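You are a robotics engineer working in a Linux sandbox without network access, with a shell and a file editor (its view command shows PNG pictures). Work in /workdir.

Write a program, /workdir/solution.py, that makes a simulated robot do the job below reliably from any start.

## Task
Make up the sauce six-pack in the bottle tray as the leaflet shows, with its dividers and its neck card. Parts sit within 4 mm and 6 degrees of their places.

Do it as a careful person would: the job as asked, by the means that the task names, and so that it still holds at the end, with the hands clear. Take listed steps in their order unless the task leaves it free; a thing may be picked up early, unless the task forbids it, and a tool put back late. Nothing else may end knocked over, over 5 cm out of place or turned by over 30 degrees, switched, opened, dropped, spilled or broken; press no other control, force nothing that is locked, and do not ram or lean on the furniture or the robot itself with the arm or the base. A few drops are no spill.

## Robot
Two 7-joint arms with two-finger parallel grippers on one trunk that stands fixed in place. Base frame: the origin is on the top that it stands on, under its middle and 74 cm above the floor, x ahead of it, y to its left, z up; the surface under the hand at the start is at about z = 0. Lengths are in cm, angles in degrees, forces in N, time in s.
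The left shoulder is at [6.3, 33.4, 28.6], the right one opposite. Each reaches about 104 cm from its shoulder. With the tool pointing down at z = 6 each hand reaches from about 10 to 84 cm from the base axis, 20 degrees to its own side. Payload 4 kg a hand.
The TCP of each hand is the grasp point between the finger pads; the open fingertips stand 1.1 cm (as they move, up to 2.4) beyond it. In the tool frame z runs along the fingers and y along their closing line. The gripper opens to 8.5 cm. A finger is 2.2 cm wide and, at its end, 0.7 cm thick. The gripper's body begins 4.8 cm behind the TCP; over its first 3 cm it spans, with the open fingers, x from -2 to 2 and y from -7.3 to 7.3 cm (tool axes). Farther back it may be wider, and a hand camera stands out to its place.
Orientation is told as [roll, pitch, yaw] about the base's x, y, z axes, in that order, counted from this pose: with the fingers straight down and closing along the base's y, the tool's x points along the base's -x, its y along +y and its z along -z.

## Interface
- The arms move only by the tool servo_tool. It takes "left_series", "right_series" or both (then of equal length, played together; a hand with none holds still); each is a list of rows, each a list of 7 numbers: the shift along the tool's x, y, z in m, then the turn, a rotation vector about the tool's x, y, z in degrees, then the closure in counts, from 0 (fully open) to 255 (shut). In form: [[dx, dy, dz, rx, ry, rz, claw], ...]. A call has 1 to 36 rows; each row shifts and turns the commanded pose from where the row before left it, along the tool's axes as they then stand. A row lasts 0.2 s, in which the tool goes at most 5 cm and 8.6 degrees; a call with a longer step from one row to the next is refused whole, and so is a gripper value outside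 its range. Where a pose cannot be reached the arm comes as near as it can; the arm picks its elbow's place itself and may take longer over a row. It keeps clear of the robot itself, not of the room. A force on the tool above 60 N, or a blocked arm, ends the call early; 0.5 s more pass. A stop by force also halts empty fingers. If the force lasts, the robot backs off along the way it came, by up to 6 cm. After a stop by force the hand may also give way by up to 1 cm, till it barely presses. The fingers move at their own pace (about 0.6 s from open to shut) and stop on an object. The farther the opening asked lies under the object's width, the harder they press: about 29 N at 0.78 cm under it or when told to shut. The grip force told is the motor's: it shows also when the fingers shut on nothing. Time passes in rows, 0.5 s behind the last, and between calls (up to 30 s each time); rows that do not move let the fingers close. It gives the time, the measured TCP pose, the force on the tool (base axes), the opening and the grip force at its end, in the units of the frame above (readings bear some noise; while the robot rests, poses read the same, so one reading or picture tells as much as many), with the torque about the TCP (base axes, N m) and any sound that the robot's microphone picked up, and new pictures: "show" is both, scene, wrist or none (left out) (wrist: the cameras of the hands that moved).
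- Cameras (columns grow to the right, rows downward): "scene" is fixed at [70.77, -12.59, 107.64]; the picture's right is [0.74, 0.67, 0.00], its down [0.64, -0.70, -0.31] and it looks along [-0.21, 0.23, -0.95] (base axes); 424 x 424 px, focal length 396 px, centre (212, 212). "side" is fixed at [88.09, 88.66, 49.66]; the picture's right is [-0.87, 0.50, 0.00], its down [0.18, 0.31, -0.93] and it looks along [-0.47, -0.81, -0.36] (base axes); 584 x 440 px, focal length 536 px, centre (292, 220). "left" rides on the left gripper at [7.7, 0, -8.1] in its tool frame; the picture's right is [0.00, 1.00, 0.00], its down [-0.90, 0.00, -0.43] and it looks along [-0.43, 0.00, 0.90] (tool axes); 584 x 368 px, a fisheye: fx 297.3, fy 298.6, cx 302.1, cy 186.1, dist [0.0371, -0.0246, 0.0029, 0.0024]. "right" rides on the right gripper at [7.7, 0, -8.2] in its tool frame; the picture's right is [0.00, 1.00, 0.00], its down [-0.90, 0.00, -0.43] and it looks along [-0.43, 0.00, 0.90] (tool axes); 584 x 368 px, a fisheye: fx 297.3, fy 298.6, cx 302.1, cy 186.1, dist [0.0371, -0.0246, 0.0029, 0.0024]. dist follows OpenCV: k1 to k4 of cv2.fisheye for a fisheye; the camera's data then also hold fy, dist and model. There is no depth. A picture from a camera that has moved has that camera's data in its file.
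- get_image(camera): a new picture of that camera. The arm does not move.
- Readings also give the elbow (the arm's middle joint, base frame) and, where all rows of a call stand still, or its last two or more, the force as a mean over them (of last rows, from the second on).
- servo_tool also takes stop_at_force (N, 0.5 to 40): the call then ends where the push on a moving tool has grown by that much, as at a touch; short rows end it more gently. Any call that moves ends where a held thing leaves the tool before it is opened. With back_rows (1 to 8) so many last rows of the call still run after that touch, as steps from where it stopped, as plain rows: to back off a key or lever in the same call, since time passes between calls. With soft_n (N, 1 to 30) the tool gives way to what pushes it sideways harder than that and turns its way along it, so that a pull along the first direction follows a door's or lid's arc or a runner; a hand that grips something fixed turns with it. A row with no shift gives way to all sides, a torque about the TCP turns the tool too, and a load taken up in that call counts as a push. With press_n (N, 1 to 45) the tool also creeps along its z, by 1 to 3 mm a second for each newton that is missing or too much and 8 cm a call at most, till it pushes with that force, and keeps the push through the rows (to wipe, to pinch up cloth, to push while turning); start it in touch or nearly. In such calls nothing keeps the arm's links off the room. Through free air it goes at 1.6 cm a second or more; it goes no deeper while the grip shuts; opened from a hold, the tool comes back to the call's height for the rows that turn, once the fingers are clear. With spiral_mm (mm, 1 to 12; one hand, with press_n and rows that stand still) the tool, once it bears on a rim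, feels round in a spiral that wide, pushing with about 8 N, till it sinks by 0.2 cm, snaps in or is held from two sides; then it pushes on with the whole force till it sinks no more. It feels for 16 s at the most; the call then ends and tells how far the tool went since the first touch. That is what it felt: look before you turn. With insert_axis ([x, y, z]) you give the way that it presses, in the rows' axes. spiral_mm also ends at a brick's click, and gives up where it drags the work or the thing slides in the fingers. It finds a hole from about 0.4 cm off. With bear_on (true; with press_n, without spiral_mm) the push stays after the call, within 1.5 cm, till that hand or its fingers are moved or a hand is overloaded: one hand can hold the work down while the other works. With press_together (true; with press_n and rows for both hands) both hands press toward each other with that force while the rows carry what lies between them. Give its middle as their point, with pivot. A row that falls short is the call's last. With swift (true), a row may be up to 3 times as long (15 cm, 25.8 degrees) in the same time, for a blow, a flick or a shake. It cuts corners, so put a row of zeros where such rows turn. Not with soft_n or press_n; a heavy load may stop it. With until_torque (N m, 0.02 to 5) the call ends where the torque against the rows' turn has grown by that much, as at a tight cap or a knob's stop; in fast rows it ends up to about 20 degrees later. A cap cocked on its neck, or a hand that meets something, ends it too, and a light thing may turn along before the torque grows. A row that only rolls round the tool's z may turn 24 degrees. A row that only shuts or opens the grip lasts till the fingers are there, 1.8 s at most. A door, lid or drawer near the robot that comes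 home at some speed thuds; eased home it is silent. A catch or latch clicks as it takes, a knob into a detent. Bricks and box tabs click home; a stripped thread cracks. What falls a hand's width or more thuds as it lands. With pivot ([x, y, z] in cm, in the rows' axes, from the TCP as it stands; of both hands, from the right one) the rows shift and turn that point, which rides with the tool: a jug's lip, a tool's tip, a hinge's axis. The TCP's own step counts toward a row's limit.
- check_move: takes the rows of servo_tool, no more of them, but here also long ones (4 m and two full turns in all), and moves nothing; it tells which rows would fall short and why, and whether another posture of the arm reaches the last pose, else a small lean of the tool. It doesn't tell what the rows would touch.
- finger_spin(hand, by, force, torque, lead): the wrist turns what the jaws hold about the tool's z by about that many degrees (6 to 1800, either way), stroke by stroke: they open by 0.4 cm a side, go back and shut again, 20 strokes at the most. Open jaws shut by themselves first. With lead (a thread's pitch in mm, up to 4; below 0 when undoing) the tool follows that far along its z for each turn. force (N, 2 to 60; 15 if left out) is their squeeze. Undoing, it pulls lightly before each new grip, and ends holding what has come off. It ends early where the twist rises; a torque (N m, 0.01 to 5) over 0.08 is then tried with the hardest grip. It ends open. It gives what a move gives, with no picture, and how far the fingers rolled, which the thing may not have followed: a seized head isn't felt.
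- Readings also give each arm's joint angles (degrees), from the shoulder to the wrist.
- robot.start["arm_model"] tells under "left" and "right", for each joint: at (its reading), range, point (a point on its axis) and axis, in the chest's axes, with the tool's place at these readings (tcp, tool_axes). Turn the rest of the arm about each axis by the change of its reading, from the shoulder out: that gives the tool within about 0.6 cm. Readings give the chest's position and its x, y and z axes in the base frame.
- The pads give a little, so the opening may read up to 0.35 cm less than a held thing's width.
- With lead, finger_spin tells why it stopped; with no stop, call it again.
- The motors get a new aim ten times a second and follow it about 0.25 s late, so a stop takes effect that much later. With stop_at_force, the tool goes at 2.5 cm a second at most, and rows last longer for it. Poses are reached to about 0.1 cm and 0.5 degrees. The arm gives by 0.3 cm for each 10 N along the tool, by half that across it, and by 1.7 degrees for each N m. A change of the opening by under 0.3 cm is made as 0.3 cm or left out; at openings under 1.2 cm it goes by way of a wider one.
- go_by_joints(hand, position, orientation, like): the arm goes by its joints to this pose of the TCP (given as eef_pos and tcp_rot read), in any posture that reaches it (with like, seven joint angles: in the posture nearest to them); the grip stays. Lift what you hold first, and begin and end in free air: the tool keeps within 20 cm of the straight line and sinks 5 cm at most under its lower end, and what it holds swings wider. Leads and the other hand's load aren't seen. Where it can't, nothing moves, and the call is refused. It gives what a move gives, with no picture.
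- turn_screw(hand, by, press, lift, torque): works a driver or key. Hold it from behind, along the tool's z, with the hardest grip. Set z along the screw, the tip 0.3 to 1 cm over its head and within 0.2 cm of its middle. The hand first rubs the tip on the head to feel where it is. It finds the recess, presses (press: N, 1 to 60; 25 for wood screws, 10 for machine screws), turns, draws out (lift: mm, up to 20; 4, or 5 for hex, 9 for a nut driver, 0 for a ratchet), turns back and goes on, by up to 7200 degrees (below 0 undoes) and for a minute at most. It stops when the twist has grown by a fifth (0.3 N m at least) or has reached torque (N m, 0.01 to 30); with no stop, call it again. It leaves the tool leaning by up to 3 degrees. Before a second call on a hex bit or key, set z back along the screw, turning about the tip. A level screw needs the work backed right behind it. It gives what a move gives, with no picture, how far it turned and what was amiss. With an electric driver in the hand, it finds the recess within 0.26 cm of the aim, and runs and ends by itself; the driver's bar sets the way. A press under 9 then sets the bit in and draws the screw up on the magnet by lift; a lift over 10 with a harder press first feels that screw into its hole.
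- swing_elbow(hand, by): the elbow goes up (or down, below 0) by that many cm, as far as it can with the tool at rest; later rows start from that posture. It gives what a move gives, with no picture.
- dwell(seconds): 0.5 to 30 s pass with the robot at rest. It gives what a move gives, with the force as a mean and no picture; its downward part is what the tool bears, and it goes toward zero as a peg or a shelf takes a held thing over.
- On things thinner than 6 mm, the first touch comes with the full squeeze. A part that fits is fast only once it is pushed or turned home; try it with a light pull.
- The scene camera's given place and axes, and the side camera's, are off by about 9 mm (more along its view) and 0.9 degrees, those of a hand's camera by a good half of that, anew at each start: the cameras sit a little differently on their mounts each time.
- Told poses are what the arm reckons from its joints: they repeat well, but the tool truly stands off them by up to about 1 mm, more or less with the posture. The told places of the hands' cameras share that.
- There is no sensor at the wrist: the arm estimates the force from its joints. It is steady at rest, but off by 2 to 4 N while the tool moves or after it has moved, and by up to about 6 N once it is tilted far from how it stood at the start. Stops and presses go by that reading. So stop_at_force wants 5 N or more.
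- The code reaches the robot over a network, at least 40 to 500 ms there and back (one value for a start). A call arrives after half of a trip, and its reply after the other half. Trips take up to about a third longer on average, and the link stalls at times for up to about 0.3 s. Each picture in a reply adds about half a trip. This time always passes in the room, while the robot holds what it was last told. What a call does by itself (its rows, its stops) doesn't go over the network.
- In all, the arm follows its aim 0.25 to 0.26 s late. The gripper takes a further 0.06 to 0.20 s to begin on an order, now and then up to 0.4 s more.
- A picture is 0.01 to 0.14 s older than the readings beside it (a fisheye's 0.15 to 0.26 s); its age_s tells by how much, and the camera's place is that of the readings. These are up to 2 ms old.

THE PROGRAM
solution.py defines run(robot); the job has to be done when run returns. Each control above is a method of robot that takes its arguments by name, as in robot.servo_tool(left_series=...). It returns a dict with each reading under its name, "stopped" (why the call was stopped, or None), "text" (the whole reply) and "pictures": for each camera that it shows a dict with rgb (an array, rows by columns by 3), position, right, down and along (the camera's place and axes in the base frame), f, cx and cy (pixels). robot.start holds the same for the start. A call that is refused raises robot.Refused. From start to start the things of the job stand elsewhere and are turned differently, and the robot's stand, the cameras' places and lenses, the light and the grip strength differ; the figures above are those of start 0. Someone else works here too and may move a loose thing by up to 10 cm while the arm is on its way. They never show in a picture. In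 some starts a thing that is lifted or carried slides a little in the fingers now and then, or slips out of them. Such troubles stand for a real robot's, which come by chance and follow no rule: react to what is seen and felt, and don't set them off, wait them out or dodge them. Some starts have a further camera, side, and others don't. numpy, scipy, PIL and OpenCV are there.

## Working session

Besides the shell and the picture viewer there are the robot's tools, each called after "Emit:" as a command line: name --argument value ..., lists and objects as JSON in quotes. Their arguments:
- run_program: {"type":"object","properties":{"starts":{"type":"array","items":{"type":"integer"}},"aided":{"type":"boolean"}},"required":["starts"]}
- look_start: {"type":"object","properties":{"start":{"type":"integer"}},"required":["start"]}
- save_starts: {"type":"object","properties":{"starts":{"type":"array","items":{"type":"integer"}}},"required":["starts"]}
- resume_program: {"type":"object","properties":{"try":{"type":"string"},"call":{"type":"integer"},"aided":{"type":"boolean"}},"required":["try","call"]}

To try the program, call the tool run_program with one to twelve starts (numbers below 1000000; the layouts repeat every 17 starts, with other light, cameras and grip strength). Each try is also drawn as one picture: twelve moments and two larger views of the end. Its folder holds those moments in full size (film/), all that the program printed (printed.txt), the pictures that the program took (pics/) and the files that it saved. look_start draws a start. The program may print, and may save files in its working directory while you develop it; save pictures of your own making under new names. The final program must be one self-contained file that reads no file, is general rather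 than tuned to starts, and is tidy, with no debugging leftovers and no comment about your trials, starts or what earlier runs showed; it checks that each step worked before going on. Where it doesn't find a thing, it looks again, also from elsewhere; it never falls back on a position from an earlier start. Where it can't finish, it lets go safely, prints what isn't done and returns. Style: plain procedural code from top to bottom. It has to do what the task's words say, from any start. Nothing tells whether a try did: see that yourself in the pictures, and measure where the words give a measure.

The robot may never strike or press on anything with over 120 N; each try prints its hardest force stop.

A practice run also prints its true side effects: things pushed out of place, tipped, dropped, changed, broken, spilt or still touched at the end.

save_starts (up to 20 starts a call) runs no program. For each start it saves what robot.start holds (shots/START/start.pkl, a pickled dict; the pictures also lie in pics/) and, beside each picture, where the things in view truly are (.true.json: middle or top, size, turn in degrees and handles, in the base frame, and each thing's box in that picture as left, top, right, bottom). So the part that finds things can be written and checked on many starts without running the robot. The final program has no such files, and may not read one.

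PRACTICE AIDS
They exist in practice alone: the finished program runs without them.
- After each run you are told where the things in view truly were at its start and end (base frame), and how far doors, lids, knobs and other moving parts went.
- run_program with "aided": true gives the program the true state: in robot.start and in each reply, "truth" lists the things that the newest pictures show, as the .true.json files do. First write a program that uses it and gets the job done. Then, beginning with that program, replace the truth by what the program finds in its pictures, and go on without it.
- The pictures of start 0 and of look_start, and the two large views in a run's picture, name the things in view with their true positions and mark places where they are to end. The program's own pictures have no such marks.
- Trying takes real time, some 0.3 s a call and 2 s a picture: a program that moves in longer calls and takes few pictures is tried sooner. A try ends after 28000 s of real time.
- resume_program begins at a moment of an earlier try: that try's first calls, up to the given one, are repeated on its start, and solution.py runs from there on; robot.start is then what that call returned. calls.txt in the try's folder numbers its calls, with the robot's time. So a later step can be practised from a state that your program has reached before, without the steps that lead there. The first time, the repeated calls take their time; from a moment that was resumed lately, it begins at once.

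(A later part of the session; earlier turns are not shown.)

```bash
cd /workdir && cat src/20_arm.py
```

```text
# ---------------------------------------------------------------- kinematics

def arm_model(start, hand):
    """Joint axes and tool pose of an arm that stands straight up."""
    told = start["arm_model"][hand]
    chest = np.eye(4)
    chest[:3, :3] = np.array(start["chest axes"]).T
    chest[:3, 3] = start["chest position"]
    tool = np.eye(4)
    tool[:3, :3] = Rotation.from_matrix(np.array(told["tool_axes"]).T).as_matrix()
    tool[:3, 3] = told["tcp"]
    axes = np.array(told["axis"]) @ chest[:3, :3].T
    arm = {"point": carry(chest, told["point"]), "axis": axes / norm(axes)[:, None], "tool": chest @ tool}
    tools, points, axes = forward(arm, -np.radians(told["at"])[None])
    return {"point": points[0], "axis": axes[0], "tool": tools[0], "range": np.radians(told["range"])}


def turns(axis, angles):
    K = np.cross(np.eye(3), axis)
    return np.eye(3) + np.sin(angles)[:, None, None] * K + (1 - np.cos(angles))[:, None, None] * (K @ K)


def forward(arm, q):
    """Tool poses, joint points and joint axes for rows of joint angles."""
    T = np.tile(np.eye(4), (len(q), 1, 1))
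    step = T.copy()
    points, axes = [], []
    for point, axis, angles in zip(arm["point"], arm["axis"], q.T):
        points.append(T[:, :3, :3] @ point + T[:, :3, 3])
        axes.append(T[:, :3, :3] @ axis)
        step[:, :3, :3] = turns(axis, angles)
        step[:, :3, 3] = point - step[:, :3, :3] @ point
        T = T @ step
    return T @ arm["tool"], np.stack(points, 1), np.stack(axes, 1)


def track(arm, q, goals, rounds=4):
    """The least change of the joints that brings the tool to the goals, and whether it does."""
    for _ in range(rounds + 1):
        T, points, axes = forward(arm, q)
        turn = 0.5 * np.cross(T[:, :3, :3], goals[:, :3, :3], axis=1).sum(2)
        miss = np.c_[(goals[:, :3, 3] - T[:, :3, 3]) / 30, turn]
        J = np.concatenate([np.cross(axes, T[:, None, :3, 3] - points) / 30, axes], 2)
        change = J @ np.linalg.solve(J.transpose(0, 2, 1) @ J + 1e-4 * np.eye(6), miss[..., None])
        q = q + np.clip(change[..., 0], -0.4, 0.4)
    return q, norm(miss) < 2e-3


def postures(arm, goals, swivels=(0, -30, 30, -60, 60)):
    """Elbow-up postures for tool poses: the joint angles and the index of each one's goal."""
    index, swivel, flip = (np.array(v) for v in zip(*itertools.product(range(len(goals)), swivels, (1, -1))))
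    goals = np.asarray(goals)[index]
    height = arm["point"][:, 2]
    upper, fore, hand = height[3] - height[1], height[5] - height[3], arm["tool"][2, 3] - height[5]
    wrist = goals[:, :3, 3] - hand * goals[:, :3, 2] - [*arm["point"][0, :2], height[1]]
    a = np.zeros((len(index), 7))
    a[:, 2] = np.radians(swivel)
    a[:, 3] = np.arccos(np.clip((norm(wrist) ** 2 - upper ** 2 - fore ** 2) / (2 * upper * fore), -1, 0.99))
    out, up = fore * np.sin(a[:, 3]), upper + fore * np.cos(a[:, 3])
    ahead, aside = out * np.cos(a[:, 2]), out * np.sin(a[:, 2])
    a[:, 1] = np.arccos(np.clip(wrist[:, 2] / np.hypot(ahead, up), -1, 1)) - np.arctan2(ahead, up)
    a[:, 0] = np.arctan2(wrist[:, 1], wrist[:, 0]) - np.arctan2(aside, ahead * np.cos(a[:, 1]) + up * np.sin(a[:, 1]))
    signs = np.sign(arm["axis"].sum(1))
    M = (forward(arm, a * signs)[0][:, :3, :3] @ arm["tool"][:3, :3].T).transpose(0, 2, 1)
    M = M @ goals[:, :3, :3] @ arm["tool"][:3, :3].T
    a[:, 4] = np.arctan2(flip * M[:, 1, 2], flip * M[:, 0, 2])
    a[:, 5] = flip * np.arccos(np.clip(M[:, 2, 2], -1, 1))
    a[:, 6] = np.arctan2(flip * M[:, 2, 1], -flip * M[:, 2, 0])
    q, reached = track(arm, a * signs, goals)
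    q = (q + np.pi) % (2 * np.pi) - np.pi
    good = reached & (joint_room(arm, q).min(1) > np.radians(2)) & (np.abs(q[:, 4]) < np.radians(125))
    return q[good], index[good]


def joint_room(arm, q):
    return np.minimum(q - arm["range"][:, 0], arm["range"][:, 1] - q)


# ---------------------------------------------------------------- clearance

def finger_reach(opening):
    """How far the fingertips stand beyond the TCP."""
    return 2.3 - 1.2 * (opening / OPEN) ** 2.5


def hand_balls(opening):
    """Balls (x, y, z, radius) that fill the hand, in the tool frame."""
    tip, half = finger_reach(opening), opening / 2
    balls = [(0, 0, -11.5, 4.1), (0, 0, -16, 4.1), (0, 0, -21, 4.2), (0, 0, -26, 4.5), (0, 0, -31, 5.4),
             (5.3, 0, -11, 2.0), (-4.2, 0, -10, 2.4)]
    for s in (-1, 1):
        balls += [(0, 2 * s, -7.2, 2.6), (7.9, s, -9.8, 2.2), (6, 2.6 * s, -15.2, 2.7),
                  (0, s * (half + 1.7), tip - 5.1, 1.65), (0, s * (4.8 + 0.1 * opening), -6.2 - 0.2 * opening, 1.7),
                  (0, s * (3.3 + 0.3 * opening), -4.5 - 0.15 * opening, 1.6)]
        for x in (-0.55, 0.55):
            balls += [(x, s * (half + 0.35), tip - 0.5, 0.55), (x, s * (half + 0.65), tip - 1.5, 0.65),
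                      (x, s * (half + 0.65), tip - 2.9, 0.7)]
    return np.array(balls)


def link_balls(points):
    """Balls along the upper arm and the forearm, for rows of joint points."""
    balls = [np.c_[points[:, a] + share * (points[:, b] - points[:, a]), np.full(len(points), radius)]
             for a, b, share, radius in [(1, 3, 0, 6.8), (1, 3, 0.2, 6.8), (1, 3, 0.4, 5.5), (1, 3, 0.6, 5.0),
                                         (1, 3, 0.8, 6.3), (1, 3, 1, 6.8), (3, 5, 0.25, 6.0), (3, 5, 0.5, 4.5),
                                         (3, 5, 0.75, 4.5)]]
    return np.stack(balls, 1)


def solid(T, x, y, z, radius=0.0):
    """A box over the ranges x, y and z of the frame T, grown sideways by a radius."""
    low, high = np.array([x, y, z], float).T
    return inv(T @ frame(*(low + high) / 2))[:3], (high - low) / 2, radius


def fixed_solids(arms):
    """The camera mast and the two arm bases."""
    solids = [solid(frame(), (0, 0), (0, 0), (0, 9), 5.6), solid(frame(), (-9, 4), (0, 0), (8, 12.5), 4.0),
              solid(frame(-0.5, 0, 11, pitch=-12.5), (0, 0), (0, 0), (0, 63), 3.5),
              solid(frame(-13, 0, 80), (-3, 3), (-7, 7), (-9, 9), 5.0)]
    for arm in arms.values():
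        solids.append(solid(frame(*arm["point"][0, :2]), (-2, 0), (0, 0), (0, 26), 5.2))
    return solids


def distance_to(solids, points, table=True):
    """The distance from each point to the nearest solid, or to the table."""
    nearest = points[..., 2] + (0 if table else np.inf)
    for into, half, radius in solids:
        d = np.abs(points @ into[:, :3].T + into[:, 3]) - half
        side = np.hypot(np.maximum(d[..., 0], 0), np.maximum(d[..., 1], 0)) - radius
        side += np.minimum(np.maximum(d[..., 0], d[..., 1]), 0)
        gap = np.hypot(np.maximum(side, 0), np.maximum(d[..., 2], 0)) + np.minimum(np.maximum(side, d[..., 2]), 0)
        nearest = np.minimum(nearest, gap)
    return nearest


def ball_room(solids, balls):
    """The least gap between a set of balls and the solids or the table, for rows of them."""
    return (distance_to(solids, balls[..., :3]) - balls[..., 3]).min(1)


def ball_gap(a, b):
    """The least gap between two sets of balls, for rows of them."""
    squares = norm(a[..., :, None, :3]) ** 2 + norm(b[..., None, :, :3]) ** 2
    apart = np.sqrt(np.abs(squares - 2 * a[..., :3] @ np.swapaxes(b[..., :3], -1, -2)))
    return (apart - a[..., :, None, 3] - b[..., None, :, 3]).min((1, 2))


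def placed_balls(tools, balls):
    centres = balls[:, :3] @ tools[:, :3, :3].transpose(0, 2, 1) + tools[:, None, :3, 3]
    return np.concatenate([centres, np.broadcast_to(balls[:, 3:], (len(tools), len(balls), 1))], 2)


def surroundings(job, hand, opening, solids, load=None, other=None):
    """What a move of one arm has to keep apart: its hand and load, the solids and the other arm.

    other is the posture of the other arm, if that is not its present one.
    """
    q = joints(job, other_hand(hand)) if other is None else other
    tool, points, _ = forward(job["arms"][other_hand(hand)], q[None])
    balls = hand_balls(opening)
    if load is not None:
        balls = np.r_[balls, np.c_[load, np.full(len(load), 0.2)]]
    return {"arm": job["arms"][hand], "balls": balls, "solids": solids + job["fixed"],
            "other": np.r_[link_balls(points)[0], placed_balls(tool, hand_balls(OPEN))[0]]}


def clearance(room, q):
    """The least gap between the arm and anything else, for rows of joint angles."""
    if len(q) > 300:
        return np.concatenate([clearance(room, half) for half in np.array_split(q, 2)])
    tools, points, _ = forward(room["arm"], q)
    hand, links = placed_balls(tools, room["balls"]), link_balls(points)
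    return np.minimum.reduce([ball_room(room["solids"], np.concatenate([hand, links[:, 2:]], 1)),
                              ball_gap(hand, links[:, :4]) - 0.5,
                              ball_gap(np.concatenate([hand, links], 1), room["other"]) - 1.0])


def other_hand(hand):
    return HANDS[1 - HANDS.index(hand)]


# ---------------------------------------------------------------- planning

def strain(arm, q):
    """How awkward postures are: near joint limits, with a straight wrist or with the elbow swung out."""
    near_limit = np.maximum(1 - joint_room(arm, q) / np.radians([25, 15, 25, 10, 25, 10, 20]), 0)
    straight = np.maximum(1 - np.abs(q[:, [5, 3]]) / np.radians([20, 35]), 0)
    return 3 * (near_limit ** 2).sum(1) + 2 * (straight ** 2).sum(1) + 0.7 * q[:, 2] ** 2 + 0.15 * q[:, 4] ** 2


def backed(tools, distance):
    """Tool poses moved out of their grips: upward where the fingers close sideways, else back along them."""
    tools = np.array(tools)
    tools[..., :3, 3] += distance * np.where(np.abs(tools[..., 2, 1:2]) < 0.1, (0, 0, 1), -tools[..., :3, 2])
    return tools


def strokes(room, goals, height, least=0.1):
    """Postures from which the tool can go in a straight line of some length into one of the goals.

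    Returns the joint angles at the top of each stroke, the index of its goal and its cost.
    """
    arm, goals = room["arm"], np.asarray(goals)
    free = np.flatnonzero(ball_room(room["solids"], placed_balls(goals, room["balls"])) > least)
    if not len(free):
        return np.zeros((0, 7)), free, np.zeros(0)
    q, index = postures(arm, goals[free])
    index = free[index]
    cost = np.zeros(len(q))
    steps = int(np.ceil(height / 3))
    for step in range(steps + 1):
        if not len(q):
            break
        before = q
        q, good = track(arm, q, backed(goals[index], height * step / max(steps, 1)), 2)
        gap = clearance(room, q)
        swing = np.abs(q - before).max(1)
        good &= (gap > least) & (joint_room(arm, q).min(1) > np.radians(2)) & (swing < np.radians(20))
        cost = np.maximum(cost, strain(arm, q) + 8 * swing ** 2 + 2 * np.maximum(1 - gap / 2.5, 0) ** 2)
        q, index, cost = q[good], index[good], cost[good]
    return q, index, cost


def travel(a, b):
    """A measure of the time between postures."""
    return np.abs(a - b).max(-1) + 0.2 * norm((a - b)[..., :6])


def between(a, b, step=2.0):
    change = np.degrees(np.abs(b - a)) * [1, 1, 1, 1, 0.6, 0.6, 0.25]
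    return np.linspace(a, b, int(change.max() / step) + 2)


def route(room, start, goal, keep=None):
    """Postures to go through, in straight lines of the joints, without touching anything.

    keep is a direction in the tool frame that has to stay roughly upright on the way.
    """
    arm = room["arm"]
    ends = np.array([start, goal])
    end_gaps = clearance(room, ends)
    end_tools = forward(arm, ends)[0]

    def passable(a, b):
        q = between(a, b)
        tools = forward(arm, q)[0]
        if keep is not None and (tools[:, 2, :3] @ keep).min() < np.cos(np.radians(30)):
            return False
        away = norm(tools[:, None, :3, 3] - end_tools[:, :3, 3])
        needed = np.minimum((end_gaps - 0.3 + 0.1 * away).min(1), 1.5)
        return bool(np.all(clearance(room, q) > needed))

    if passable(start, goal):
        return [goal]
    random = np.random.default_rng(0)
    for spread in (0.3, 0.6, 1.0, 1.5):
        count = 150
        share = random.choice([0, 0, 0.25, 0.5, 0.75, 1, 1], (count, 1))
        q = start + share * (goal - start)
        tools = forward(arm, q)[0]
        tools[:, :3, 3] += spread * np.c_[random.normal(0, 8, (count, 2)), random.uniform(0, 20, count)]
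        q = track(arm, q, tools, 6)[0]
        q = np.clip(q, arm["range"][:, 0] + 0.1, arm["range"][:, 1] - 0.1)
        q = q[clearance(room, q) > 1.5]
        q = q[np.argsort(travel(start, q) + travel(q, goal) + forward(arm, q)[0][:, 2, 3] / 40)][:60]
        firsts, lasts = [], []
        for via in q:
            first, last = passable(start, via), passable(via, goal)
            if first and last:
                return [via, goal]
            firsts += [via] * first
            lasts += [via] * last
        pairs = sorted(itertools.product(firsts, lasts),
                       key=lambda p: travel(start, p[0]) + travel(*p) + travel(p[1], goal))
        for first, last in pairs[:60]:
            if passable(first, last):
                return [first, last, goal]
    return None


# ---------------------------------------------------------------- moving

def joints(job, hand):
    return np.radians(job["reading"][hand + "_joint angles"])


def tool_pose(job, hand):
    roll, pitch, yaw = job["reading"][hand + "_tcp_rot"]
    return frame(*job["reading"][hand + "_eef_pos"], yaw, pitch, roll) @ DOWN


def opening_of(job, hand):
    return job["reading"][hand + "_opening"]


def rows_to(job, hand, goal, step):
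    """Rows of servo_tool from the commanded pose straight to the goal."""
    T = job["aim"][hand]
    shift = goal[:3, 3] - T[:3, 3]
    turn = twist(inv(T) @ goal)[3:]
    count = int(max(norm(shift) / step, norm(turn) / (2 * step))) + 1
    rows = []
    for _ in range(count):
        move = np.r_[T[:3, :3].T @ shift, turn] / count
        rows.append([*(move[:3] / 100).tolist(), *move[3:].tolist(), job["claw"][hand]])
        T = T @ nudge(move)
    return rows


def slide_to(job, hand, goal, step=3.0, **options):
    """Move the tool in a straight line. Returns why it stopped early, or None."""
    rows = rows_to(job, hand, goal, step)
    for first in range(0, len(rows), 36):
        job["reading"] = job["robot"].servo_tool(**{hand + "_series": rows[first:first + 36]}, show="none", **options)
        stopped = job["reading"]["stopped"]
        if stopped:
            break
    now = tool_pose(job, hand)
    miss = twist(inv(goal) @ now)
    if not stopped and (norm(miss[:3]) > 0.6 or norm(miss[3:]) > 2.5):
        stopped = "fell short"
    job["aim"][hand] = now if stopped else goal
    return stopped


def set_grip(job, hand, opening):
    job["claw"][hand] = int(round(255 * (1 - opening / OPEN)))
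    job["reading"] = job["robot"].servo_tool(**{hand + "_series": [[0] * 6 + [job["claw"][hand]]]}, show="none")
    return opening_of(job, hand)


def pieces(arm, a, b):
    """Cut a line of the joints so that the tool stays close to a straight line on each piece."""
    places = forward(arm, np.linspace(a, b, 15))[0][:, :3, 3]
    bow = norm(places - np.linspace(places[0], places[-1], 15)).max()
    if bow < 14 and places[:, 2].min() > min(places[0, 2], places[-1, 2]) - 3:
        return [b]
    return pieces(arm, a, (a + b) / 2) + pieces(arm, (a + b) / 2, b)


def swing_to(job, hand, q):
    """One move by the joints. Returns why it did not arrive, or None."""
    goal = forward(job["arms"][hand], q[None])[0][0]
    angles = Rotation.from_matrix((goal @ DOWN)[:3, :3]).as_euler("xyz", degrees=True)
    try:
        job["reading"] = job["robot"].go_by_joints(hand=hand, position=goal[:3, 3].tolist(),
                                                   orientation=angles.tolist(), like=np.degrees(q).tolist())
    except job["robot"].Refused:
        return "refused"
    stopped = job["reading"]["stopped"]
    job["aim"][hand] = tool_pose(job, hand) if stopped else goal
    if not stopped and np.abs(joints(job, hand) - q).max() > np.radians(25):
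        return "another posture"
    return stopped


def follow(job, hand, way):
    """Go through the postures of a route, halving a move that is refused. Returns why it did not arrive, or None."""
    for via in way:
        ahead = pieces(job["arms"][hand], joints(job, hand), via)
        while ahead:
            stopped = swing_to(job, hand, ahead[0])
            if stopped == "refused" and np.abs(ahead[0] - joints(job, hand)).max() > np.radians(10):
                ahead.insert(0, (joints(job, hand) + ahead[0]) / 2)
            elif stopped:
                return stopped
            else:
                del ahead[0]
    return None


def rest_posture(job, hand):
    """The arm turned out to its own side with the hand high, clear of the work and of the other arm."""
    arm = job["arms"][hand]
    q = np.radians([0, -10, 0, 85, 0, 100, 0.0])
    q[0] = np.radians(105) * np.sign(arm["point"][0, 1]) * np.sign(arm["axis"][0, 2])
    q[6] = np.clip(joints(job, hand)[6], -2.5, 2.5)
    return q
```

```bash
cd /workdir && cp -r src tmp/src_v8a && cat src/30_vision.py
```

```text
# ---------------------------------------------------------------- pictures

DARK, TABLE, BROWN, PALE, GREEN, RED, YELLOW = range(7)
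OWN_COLOURS = {"tray": (BROWN, RED), "rack": (BROWN,), "long": (PALE,), "short": (PALE,), "card": (PALE,),
               "leaflet": (PALE,), "green": (GREEN,), "red": (RED,), "yellow": (YELLOW,)}
OTHER_COLOURS = {"tray": (), "rack": (), "long": (BROWN,), "short": (BROWN,), "card": (BROWN,), "leaflet": (),
                 "green": (PALE,), "red": (PALE,), "yellow": (PALE, BROWN)}


def colour_labels(rgb):
    hue, saturation, value = cv2.split(cv2.cvtColor(cv2.GaussianBlur(rgb, (0, 0), 0.6), cv2.COLOR_RGB2HSV))
    hue = (hue + 60) % 360 - 60
    table = (hue > 175) & (hue < 260) & (saturation > 0.3) & (value > 0.1)
    return np.select(
        [table, (value < 0.08) | ((value < 0.26) & (saturation < 0.5)), saturation < 0.35,
         (hue < 17) | (hue > 260), hue > 68, (hue > 33) & (saturation > 0.76 - 0.012 * (hue - 35)), saturation > 0.46],
        [TABLE, DARK, PALE, RED, GREEN, YELLOW, BROWN], PALE).astype(np.uint8)


def make_view(picture, mount, robot):
    """A picture with its colour labels. mount corrects its camera's told pose; robot are balls round the arms."""
    told = np.eye(4)
    told[:3, :3] = Rotation.from_matrix(np.array([picture[k] for k in ("right", "down", "along")]).T).as_matrix()
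    told[:3, 3] = picture["position"]
    rgb = np.asarray(picture["rgb"], np.uint8)
    labels = colour_labels(rgb / np.float32(255))
    optics = {"focal": (picture["f"], picture.get("fy", picture["f"])), "centre": (picture["cx"], picture["cy"]),
              "fisheye": tuple(picture["dist"]) if picture.get("model") == "fisheye" else None}
    return {"told": told, "mount": mount, "robot": robot, "rgb": rgb, "labels": labels, "layers": {},
            "plain": labels == TABLE, "depth": np.broadcast_to(np.inf, labels.shape),
            "rays": rays_of(labels.shape, **optics), **optics}


def lens(fisheye, angle):
    """How far from the picture's centre, in focal lengths, a ray at an angle to its axis shows."""
    return np.tan(angle) if fisheye is None else angle * np.polyval([*fisheye[::-1], 1], angle ** 2)


@functools.lru_cache(4)
def rays_of(shape, focal, centre, fisheye):
    """The direction of each pixel, row by row, in the camera's frame."""
    flat = (np.indices(shape)[::-1].reshape(2, -1).T - centre) / focal
    out = norm(flat)[:, None] + 1e-9
    angles = np.linspace(0, 1.5, 300)
    angle = np.interp(out, lens(fisheye, angles), angles)
    return np.c_[flat / out * np.sin(angle), np.cos(angle)].astype(np.float32)


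def camera_pose(view):
    return view["told"] @ nudge(view["mount"])


def pixels(view, local):
    """Where points in the camera's frame show in its picture."""
    flat, depth = local[..., :2], local[..., 2:]
    out = norm(flat)[..., None] + 1e-9
    return view["centre"] + view["focal"] * flat / out * lens(view["fisheye"], np.minimum(np.arctan2(out, depth), 1.5))


def project(view, points):
    return pixels(view, carry(inv(camera_pose(view)), points))


def sample(image, spots):
    """The values of an image at spots, and zero outside it."""
    height, width = image.shape
    u, v = np.moveaxis(np.rint(np.clip(spots, -1, 1e4)).astype(int), -1, 0)
    inside = (u >= 0) & (u < width) & (v >= 0) & (v < height)
    return np.where(inside, image[v * inside, u * inside], image.dtype.type(0))


def grown(mask, size):
    return cv2.dilate(mask.astype(np.uint8), np.ones((size, size), np.uint8)) > 0


# ---------------------------------------------------------------- what the known things explain

def cast_rays(rays, eye, kind):
    """The rays from an eye, given in a thing's frame, that meet the thing, and how far they go."""
    origin, depth = eye[:3, 3], np.full(len(rays), np.inf, np.float32)
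    for corners, faces in faces_of(kind):
        toward = ((corners.mean(0) - origin) @ eye[:3, :3]).astype(np.float32)
        near = np.flatnonzero(toward @ toward - (rays @ toward) ** 2 < norm(corners - corners.mean(0)).max() ** 2)
        for batch in np.array_split(near, len(near) // 10000 + 1):
            slope = rays[batch] @ (faces[:, :3] @ eye[:3, :3]).T + 1e-9
            reach = -(faces[:, :3] @ origin + faces[:, 3]) / slope
            enter, leave = np.where(slope < 0, reach, 0).max(1), np.where(slope > 0, reach, np.inf).min(1)
            if kind in HOLES:
                hits = origin + enter[:, None] * (rays[batch] @ eye[:3, :3].T)
                leave[norm(hits[:, None] - HOLE_CENTRES).min(1) < 1.55] = 0
            depth[batch] = np.minimum(depth[batch], np.where(enter < leave, enter, np.inf))
    met = np.flatnonzero(depth < np.inf)
    return met.astype(np.int32), depth[met].astype(np.float16)


def depth_of(view, thing):
    """The distance from the camera to a thing at each pixel, infinite beside it."""
    eye = (inv(thing["pose"]) @ camera_pose(view)).astype(np.float32)
    key = thing["kind"], eye.tobytes()
    if key not in view["layers"]:
        view["layers"][key] = cast_rays(view["rays"], eye, thing["kind"])
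    depth = np.full(view["labels"].shape, np.inf, np.float32)
    np.put(depth, *view["layers"][key])
    return depth


def in_scene(view, things, table_edge):
    """A view that knows the depth of some things, and which of its pixels are plainly theirs or the table's.

    Its clues are the labels of the explained and of the unexplained pixels, without fringes, robot and floor.
    """
    labels = view["labels"]
    table = labels == TABLE
    depth, shown = np.full(labels.shape, np.inf, np.float32), np.zeros_like(labels)
    for thing in things:
        layer = depth_of(view, thing)
        shown[layer < depth] = sum(1 << c for c in (OWN_COLOURS[thing["kind"]][0], *OTHER_COLOURS[thing["kind"]]))
        depth = np.minimum(depth, layer)
    telling = cv2.fillPoly(np.zeros_like(labels), [project(view, table_edge).astype(np.int32)], 1)
    for *centre, radius in view["robot"]:
        ring = centre + 0.8 * radius * np.array(list(itertools.product((-1, 0, 1), repeat=3)))
        if carry(inv(camera_pose(view)), ring)[:, 2].min() > 0:
            cv2.fillConvexPoly(telling, cv2.convexHull(project(view, ring).astype(np.int32)), 0)
    plain = table.copy()
    for label in range(BROWN, YELLOW + 1):
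        plain |= (labels == label) & grown(shown >> label & 1, 5)
    mute = (labels == DARK) | ((labels == PALE) & (telling == 0))
    plain &= ~mute
    strange = grown(~grown(plain | mute, 3), 3)
    clues = labels * (plain & ~grown(strange | mute, 4)), labels * strange
    return {**view, "depth": np.where(table, np.inf, depth), "plain": plain, "clues": clues}


def evidence(views, thing):
    """The areas of a thing, in square cm over all views, that show its colours and that show what is behind it."""
    kind = thing["kind"]
    harmless = (DARK, *OWN_COLOURS[kind], *(OTHER_COLOURS[kind] if kind in COLOURS else ()))
    support = against = 0.0
    for view in views:
        plain, strange = view["clues"]
        depth = depth_of(view, thing)
        front = depth < view["depth"]
        size = np.where(front, depth, 0) / view["focal"][0]
        inner = cv2.distanceTransform(front.astype(np.uint8), cv2.DIST_L2, 3) * size > 0.35
        support += np.sum(size[np.isin(strange, OWN_COLOURS[kind])] ** 2)
        against += np.sum(size[inner & ~np.isin(plain, harmless)] ** 2)
    return float(support), float(against)


# ---------------------------------------------------------------- outlines

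def outline(view, kind, T):
    """Points along a thing's silhouette and a step outward from each, both in the thing's frame."""
    eye = carry(inv(T), camera_pose(view)[:3, 3])
    pieces, holes = SHAPES[kind], HOLES.get(kind, [])
    sight = np.concatenate(pieces) - eye
    sight = (sight / norm(sight)[:, None]).mean(0)
    axes = np.linalg.svd(sight[None])[2][1:]

    def flatten(points):
        return (points - eye) @ axes.T / np.maximum((points - eye) @ sight, 1e-3)[:, None]

    hulls = [p[cv2.convexHull(1e3 * flatten(p).astype(np.float32), returnPoints=False)[:, 0]] for p in pieces + holes]
    sides = [np.roll(flatten(hull), -1, 0) - flatten(hull) for hull in hulls]
    normals = [side[:, ::-1] * (1, -1) / (norm(side)[:, None] + 1e-12) for side in sides]
    spacing = 1.5 if kind in DIVIDER_HALF else 3.0
    points, outward = [], []
    for i, hull in enumerate(hulls):
        along = np.roll(hull, -1, 0) - hull
        ends = np.r_[0, np.cumsum(norm(np.cross(along, hull - eye)) / norm(hull - eye) ** 2 * view["focal"][0])]
        marks = np.arange(spacing / 2, ends[-1], spacing)
        edge = np.searchsorted(ends, marks) - 1
        p = hull[edge] + along[edge] * ((marks - ends[edge]) / np.diff(ends)[edge])[:, None]
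        across = np.cross(along[edge], p - eye)
        across *= (np.sign(np.sum(across * (normals[i][edge] @ axes), 1)) / (norm(across) + 1e-12))[:, None]
        free = np.ones(len(p), bool)
        for k in range(i >= len(pieces), len(pieces)):
            if k != i:
                free &= ((flatten(p)[:, None] - flatten(hulls[k])) * normals[k]).sum(2).max(1) > 0.004
        points.append(p[free])
        outward.append(across[free] * (1 if i < len(pieces) else -1))
    return np.concatenate(points), np.concatenate(outward)


EDGE_BLOOM = 0.2


def find_edges(view, kind, spots, normals, reach):
    """How far along its normal each spot is from the nearest edge of such a thing, in pixels.

    It is infinite where the background shows that the edge is missing, and NaN where the picture doesn't tell.
    """
    steps = np.arange(-reach - 4, reach + 3)
    lines = spots[:, None] + normals[:, None] * steps[:, None]
    labels = sample(view["labels"], lines)
    own = np.isin(labels, OWN_COLOURS[kind])
    beyond = sample(view["plain"], lines) & ~own
    missing = beyond[:, reach + 2].copy()
    if kind in COLOURS:
        own |= (labels == PALE) & np.roll(labels == TABLE, -3, 1)
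        beyond |= (labels == PALE) & ~own
    if kind in DIVIDER_HALF:
        own |= (labels == BROWN) & ~beyond
    own, beyond = (sliding_window_view(a, 7, 1) for a in (own, beyond))
    edge = (own[..., :4].sum(2) > (kind == "card") * 3) & np.all(beyond[..., 3:] == (False, False, True, True), 2)
    offsets = steps[4:-2][np.argmin(np.where(edge, np.abs(steps[4:-2]), 1e3), 1)] + 0.0
    for _ in range(2):
        grid = spots[:, None] + normals[:, None] * (offsets[:, None] + np.linspace(-2, 2, 9))[..., None]
        profile = cv2.remap(view["rgb"], grid.astype(np.float32), None, cv2.INTER_LINEAR) / 255
        inner, outer = profile[:, 0], profile[:, -1]
        other = outer - inner * (np.sum(outer * inner, 1) / (np.sum(inner * inner, 1) + 1e-6))[:, None]
        share = np.sum(profile * other[:, None], 2) / (np.sum(other * other, 1) + 1e-6)[:, None]
        offsets = offsets + 2.25 - 0.5 * np.clip(share, 0, 1).sum(1)
    return np.where(edge.any(1), offsets - EDGE_BLOOM, np.where(missing, np.inf, np.nan))


def sightings(view, thing, reach):
    """Compare a thing's silhouette with a picture.

    Returns the misses in pixels, and how they change with a nudge of the thing and of the camera.
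    """
    points, outward = outline(view, thing["kind"], thing["pose"])
    into = inv(camera_pose(view)) @ thing["pose"]
    local, outward_local = carry(into, points), outward @ into[:3, :3].T
    spots = pixels(view, local)
    seen = (local[:, 2] > 1) & (norm(local) < sample(view["depth"], spots) + 0.5)
    if thing["kind"] in COLOURS:
        seen &= points[:, 2] > BOTTLE_SHOULDER  # The glass below mirrors what is around it.
    if not seen.any():
        return np.zeros(0), np.zeros((0, 6)), np.zeros((0, 6))
    points, local, spots, outward_local = points[seen], local[seen], spots[seen], outward_local[seen]
    tangent = pixels(view, local + 1e-3 * np.cross(outward_local, local) / norm(local)[:, None]) - spots
    normals = tangent[:, ::-1] * (1, -1) / (norm(tangent)[:, None] + 1e-12)
    gain = np.sum((pixels(view, local + 1e-3 * outward_local) - spots) * normals, 1) / 1e-3
    misses = find_edges(view, thing["kind"], spots, normals * np.sign(gain)[:, None], reach)
    pull = outward_local * np.abs(gain)[:, None]
    own_pull = pull @ into[:3, :3]
    return (misses, np.c_[own_pull, np.radians(np.cross(points, own_pull))],
            -np.c_[pull, np.radians(np.cross(local, pull))])


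def doubt(*spreads, about=np.eye(4)):
    """The ways in which a pose may be off: shifts and turns of the frame about, as nudges of the thing."""
    return np.array([twist(about @ nudge(1e-3 * row) @ inv(about)) * 1e3 for row in np.diag(spreads)]).T


# How far a camera may be off: on its mount, then still with the arm's posture or, if fixed, away from the tray.
MOUNT_DOUBT = np.array([0.5, 0.5, 1.0, 0.6, 0.6, 0.6])
POSTURE_DOUBT = np.array([0.04, 0.04, 0.04, 0.05, 0.05, 0.05])
FIXED_DOUBT = MOUNT_DOUBT / 2


def fit(views, things, doubts, reaches=(8, 4, 2), mounts=()):
    """Nudge things, and the given camera mounts, until the silhouettes lie on the pictures' edges."""
    state = np.concatenate([np.zeros(6 * len(things)), *[m / MOUNT_DOUBT for m in mounts], np.zeros(6 * len(views))])
    blocks = np.arange(len(state)).reshape(-1, 6)
    poses = [thing["pose"] for thing in things]
    for reach in reaches:
        rows, misses = [], []
        for (v, view), (t, thing) in itertools.product(enumerate(views), enumerate(things)):
            miss, by_thing, by_camera = sightings(view, thing, reach)
            row = np.zeros((len(miss), len(state)))
            row[:, blocks[t]] = by_thing @ doubts[t]
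            row[:, blocks[v - len(views)]] = by_camera * (POSTURE_DOUBT if mounts or view["fisheye"] else FIXED_DOUBT)
            for m, mount in enumerate(mounts):
                if mount is view["mount"]:
                    row[:, blocks[len(things) + m]] = by_camera * MOUNT_DOUBT
            rows.append(row[np.isfinite(miss)])
            misses.append(miss[np.isfinite(miss)])
        rows, misses = np.concatenate(rows), np.concatenate(misses)
        state[6 * (len(things) + len(mounts)):] = 0
        left = misses
        for scale in np.array([2, 1, 0.6, 0.4, 0.4]) * reach:
            weighted = rows.T / (1 + (left / scale) ** 2) ** 2 / (0.5 + 0.2 * reach) ** 2
            step = np.linalg.solve(weighted @ rows + np.eye(len(state)), weighted @ misses - state)
            left = misses - rows @ step
        state += step
        for t, thing in enumerate(things):
            thing["pose"] = poses[t] @ nudge(doubts[t] @ state[blocks[t]])
        for m, mount in enumerate(mounts):
            mount[:] = state[blocks[len(things) + m]] * MOUNT_DOUBT


def agreement(views, thing):
    """How many points of a thing's outline lie on edges, and their share of those that can be judged."""
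    misses = np.concatenate([sightings(view, thing, 8)[0] for view in views])
    count = np.sum(np.abs(misses) < 1.8)
    return count, count / (np.sum(~np.isnan(misses)) + 3)


# ---------------------------------------------------------------- searching

CELL = 0.7
ROOM = ((-25, -75, 0), (100, 90, 28))


@functools.lru_cache(None)
def probes(kind):
    """Points in a thing and points in the air beside its edges, from its middle."""
    corners = np.concatenate(SHAPES[kind])
    points = np.random.default_rng(0).uniform(corners.min(0) - 3, corners.max(0) + 3, (30000, 3))
    faces = [np.unique(ConvexHull(piece).equations.round(4), axis=0) for piece in SHAPES[kind]]
    outside = np.array([np.sort(points @ f[:, :3].T + f[:, 3], 1)[:, -2:] for f in faces])
    gap = outside[..., 1].min(0)
    body = gap < 0
    halo = points[(gap > 1.4) & np.any((outside[..., 1] < 2.4) & (outside[..., 0] > -0.4), 0)][:80]
    if kind in HOLES:
        body &= norm(points[:, None] - HOLE_CENTRES).min(1) > 1.8
        halo = np.r_[halo, np.repeat(HOLE_CENTRES, 8, 0)]
    return points[body][:80] - middle_of(kind), halo - middle_of(kind)


def tally(views, low, high):
    """For the cells of a box: in how many pictures each colour shows there, explained and unexplained."""
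    marks = [np.arange(a, b, CELL, dtype=np.float32) for a, b in zip(low, high)]
    cells = np.stack(np.meshgrid(*marks, indexing="ij", copy=False), -1)
    counts = np.zeros((2, YELLOW + 1, *cells.shape[:3]), np.uint8)
    for view, row in itertools.product(views, range(len(cells))):
        local = carry(inv(camera_pose(view)), cells[row])
        spots = pixels(view, local)
        in_sight = norm(local) < sample(view["depth"], spots) + CELL
        for count, labels in zip(counts, view["clues"]):
            labels = sample(labels, spots) * in_sight
            for label in range(TABLE, YELLOW + 1):
                count[label, row] += labels == label
    return {"cells": cells, "plain": counts[0], "strange": counts[1]}


def hopes(space, kind):
    """For each cell: how much it looks filled by a thing of a kind, and how much it looks empty."""
    own = OWN_COLOURS[kind]
    through = space["plain"].sum(0, np.float32) - sum(space["plain"][label] for label in own)
    seen = through + sum(space["strange"]) + 0.5
    filled = (sum(space["strange"][label] for label in own) - 2 * through) / seen
    return filled, np.minimum((2.5 * through + 0.25) / seen, 1)


def mean_over(space, values, middles, attitudes, points):
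    """The mean of the cells' values under the points of a thing, for rows of its middles and attitudes."""
    spots = middles[:, None] + points @ np.swapaxes(attitudes, -1, -2) - space["cells"][0, 0, 0]
    i, j, k = np.moveaxis(np.clip(np.rint(spots / CELL).astype(int), 0, np.array(values.shape) - 1), -1, 0)
    above = spots[..., 2] > -0.7
    return np.sum(values[i, j, k] * above, 1) / np.maximum(above.sum(1), 1)


def distinct(kind, found, count):
    """The best of some (score, middle, attitude), no two at one spot, as scores and poses."""
    best = []
    for score, middle, attitude in sorted(found, key=lambda entry: -entry[0]):
        if len(best) < count and all(norm(middle - carry(pose, middle_of(kind))) > 4 for _, pose in best):
            pose = frame(*(middle - attitude @ middle_of(kind)))
            pose[:3, :3] = attitude
            best.append((float(score), pose))
    return best


def search(space, kind, rests, count, allowed=True):
    """Where a thing best explains the colours seen, in one of some resting poses shifted over the table."""
    filled, empty = hopes(space, kind)
    body, halo = probes(kind)
    found = []
    for rest in rests:
        attitude, height = rest[:3, :3], carry(rest, middle_of(kind))[2]
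        pivot = attitude @ body[np.argmin(norm(body))]
        layer = int((height + pivot[2]) / CELL + 0.5)
        middles = space["cells"][:, :, layer][(filled[:, :, layer] > 0.1) & allowed] - pivot
        middles[:, 2] = height
        middles = middles[np.argsort(-mean_over(space, filled, middles, attitude, body[:12]))[:1500]]
        scores = mean_over(space, filled, middles, attitude, body) * mean_over(space, empty, middles, attitude, halo)
        found += [(scores[i], middles[i], attitude) for i in np.argsort(-scores)[:200 * (count - 1) + 1]]
    return distinct(kind, found, count)


def search_freely(space, kind, seed):
    """The same for any pose: a swarm of guesses closes in on the best one."""
    filled, empty = hopes(space, kind)
    body, halo = probes(kind)
    random = np.random.default_rng(seed)
    likely = space["cells"][uniform_filter(filled, 3) > 0.3]
    if not len(likely):
        return []
    middles, attitudes = random.choice(likely, 8000), Rotation.random(8000, seed).as_matrix()
    for spread in np.geomspace(1.5, 0.12, 14):
        sunk = np.minimum((middles[:, 2:] + attitudes[:, 2] @ body.T).min(1), 0)
        scores = sunk + mean_over(space, filled, middles, attitudes, body)
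        scores = np.maximum(scores, 0) * mean_over(space, empty, middles, attitudes, halo)
        best = np.argsort(-scores)[:60]
        found = [(scores[best[0]], middles[best[0]], attitudes[best[0]])]
        steps = random.normal(0, spread, (1200, 6)) * (np.arange(1200) % 20 > 0)[:, None]
        middles = np.repeat(middles[best], 20, 0) + steps[:, :3]
        attitudes = Rotation.from_rotvec(0.2 * steps[:, 3:]).as_matrix() @ np.repeat(attitudes[best], 20, 0)
    return distinct(kind, found, 1)


def table_edge_in(views):
    """Points round the table, a little inside its edge."""
    spots = np.stack(np.meshgrid(*[np.arange(a, b, CELL) for a, b in zip(ROOM[0], (*ROOM[1][:2], CELL))]), -1)[:, :, 0]
    labels = np.array([sample(view["labels"], project(view, spots)) for view in views])
    bare = grown(~grown((labels == TABLE).sum(0) <= 0.4 * (labels != DARK).sum(0), 9), 9)
    if not bare.any():
        raise Trouble("the table is not to be seen")
    patches = cv2.connectedComponents(bare.astype(np.uint8))[1][bare]
    sizes = np.bincount(patches)
    middle, sides, angle = cv2.minAreaRect(spots[bare][sizes[patches] > 0.1 * sizes.max(), :2].astype(np.float32))
    corners = cv2.boxPoints((middle, (sides[0] - 4, sides[1] - 4), angle))
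    edge = np.concatenate([np.linspace(a, b, int(norm(b - a) / 3) + 1, endpoint=False)
                           for a, b in zip(corners, np.roll(corners, -1, 0))])
    return np.c_[edge, np.zeros(len(edge))]


def inside_edge(table_edge, points):
    """How far points are inside the table's edge."""
    faces = ConvexHull(table_edge[:, :2]).equations
    return -(points[..., :2] @ faces[:, :2].T + faces[:, 2]).max(-1)
```

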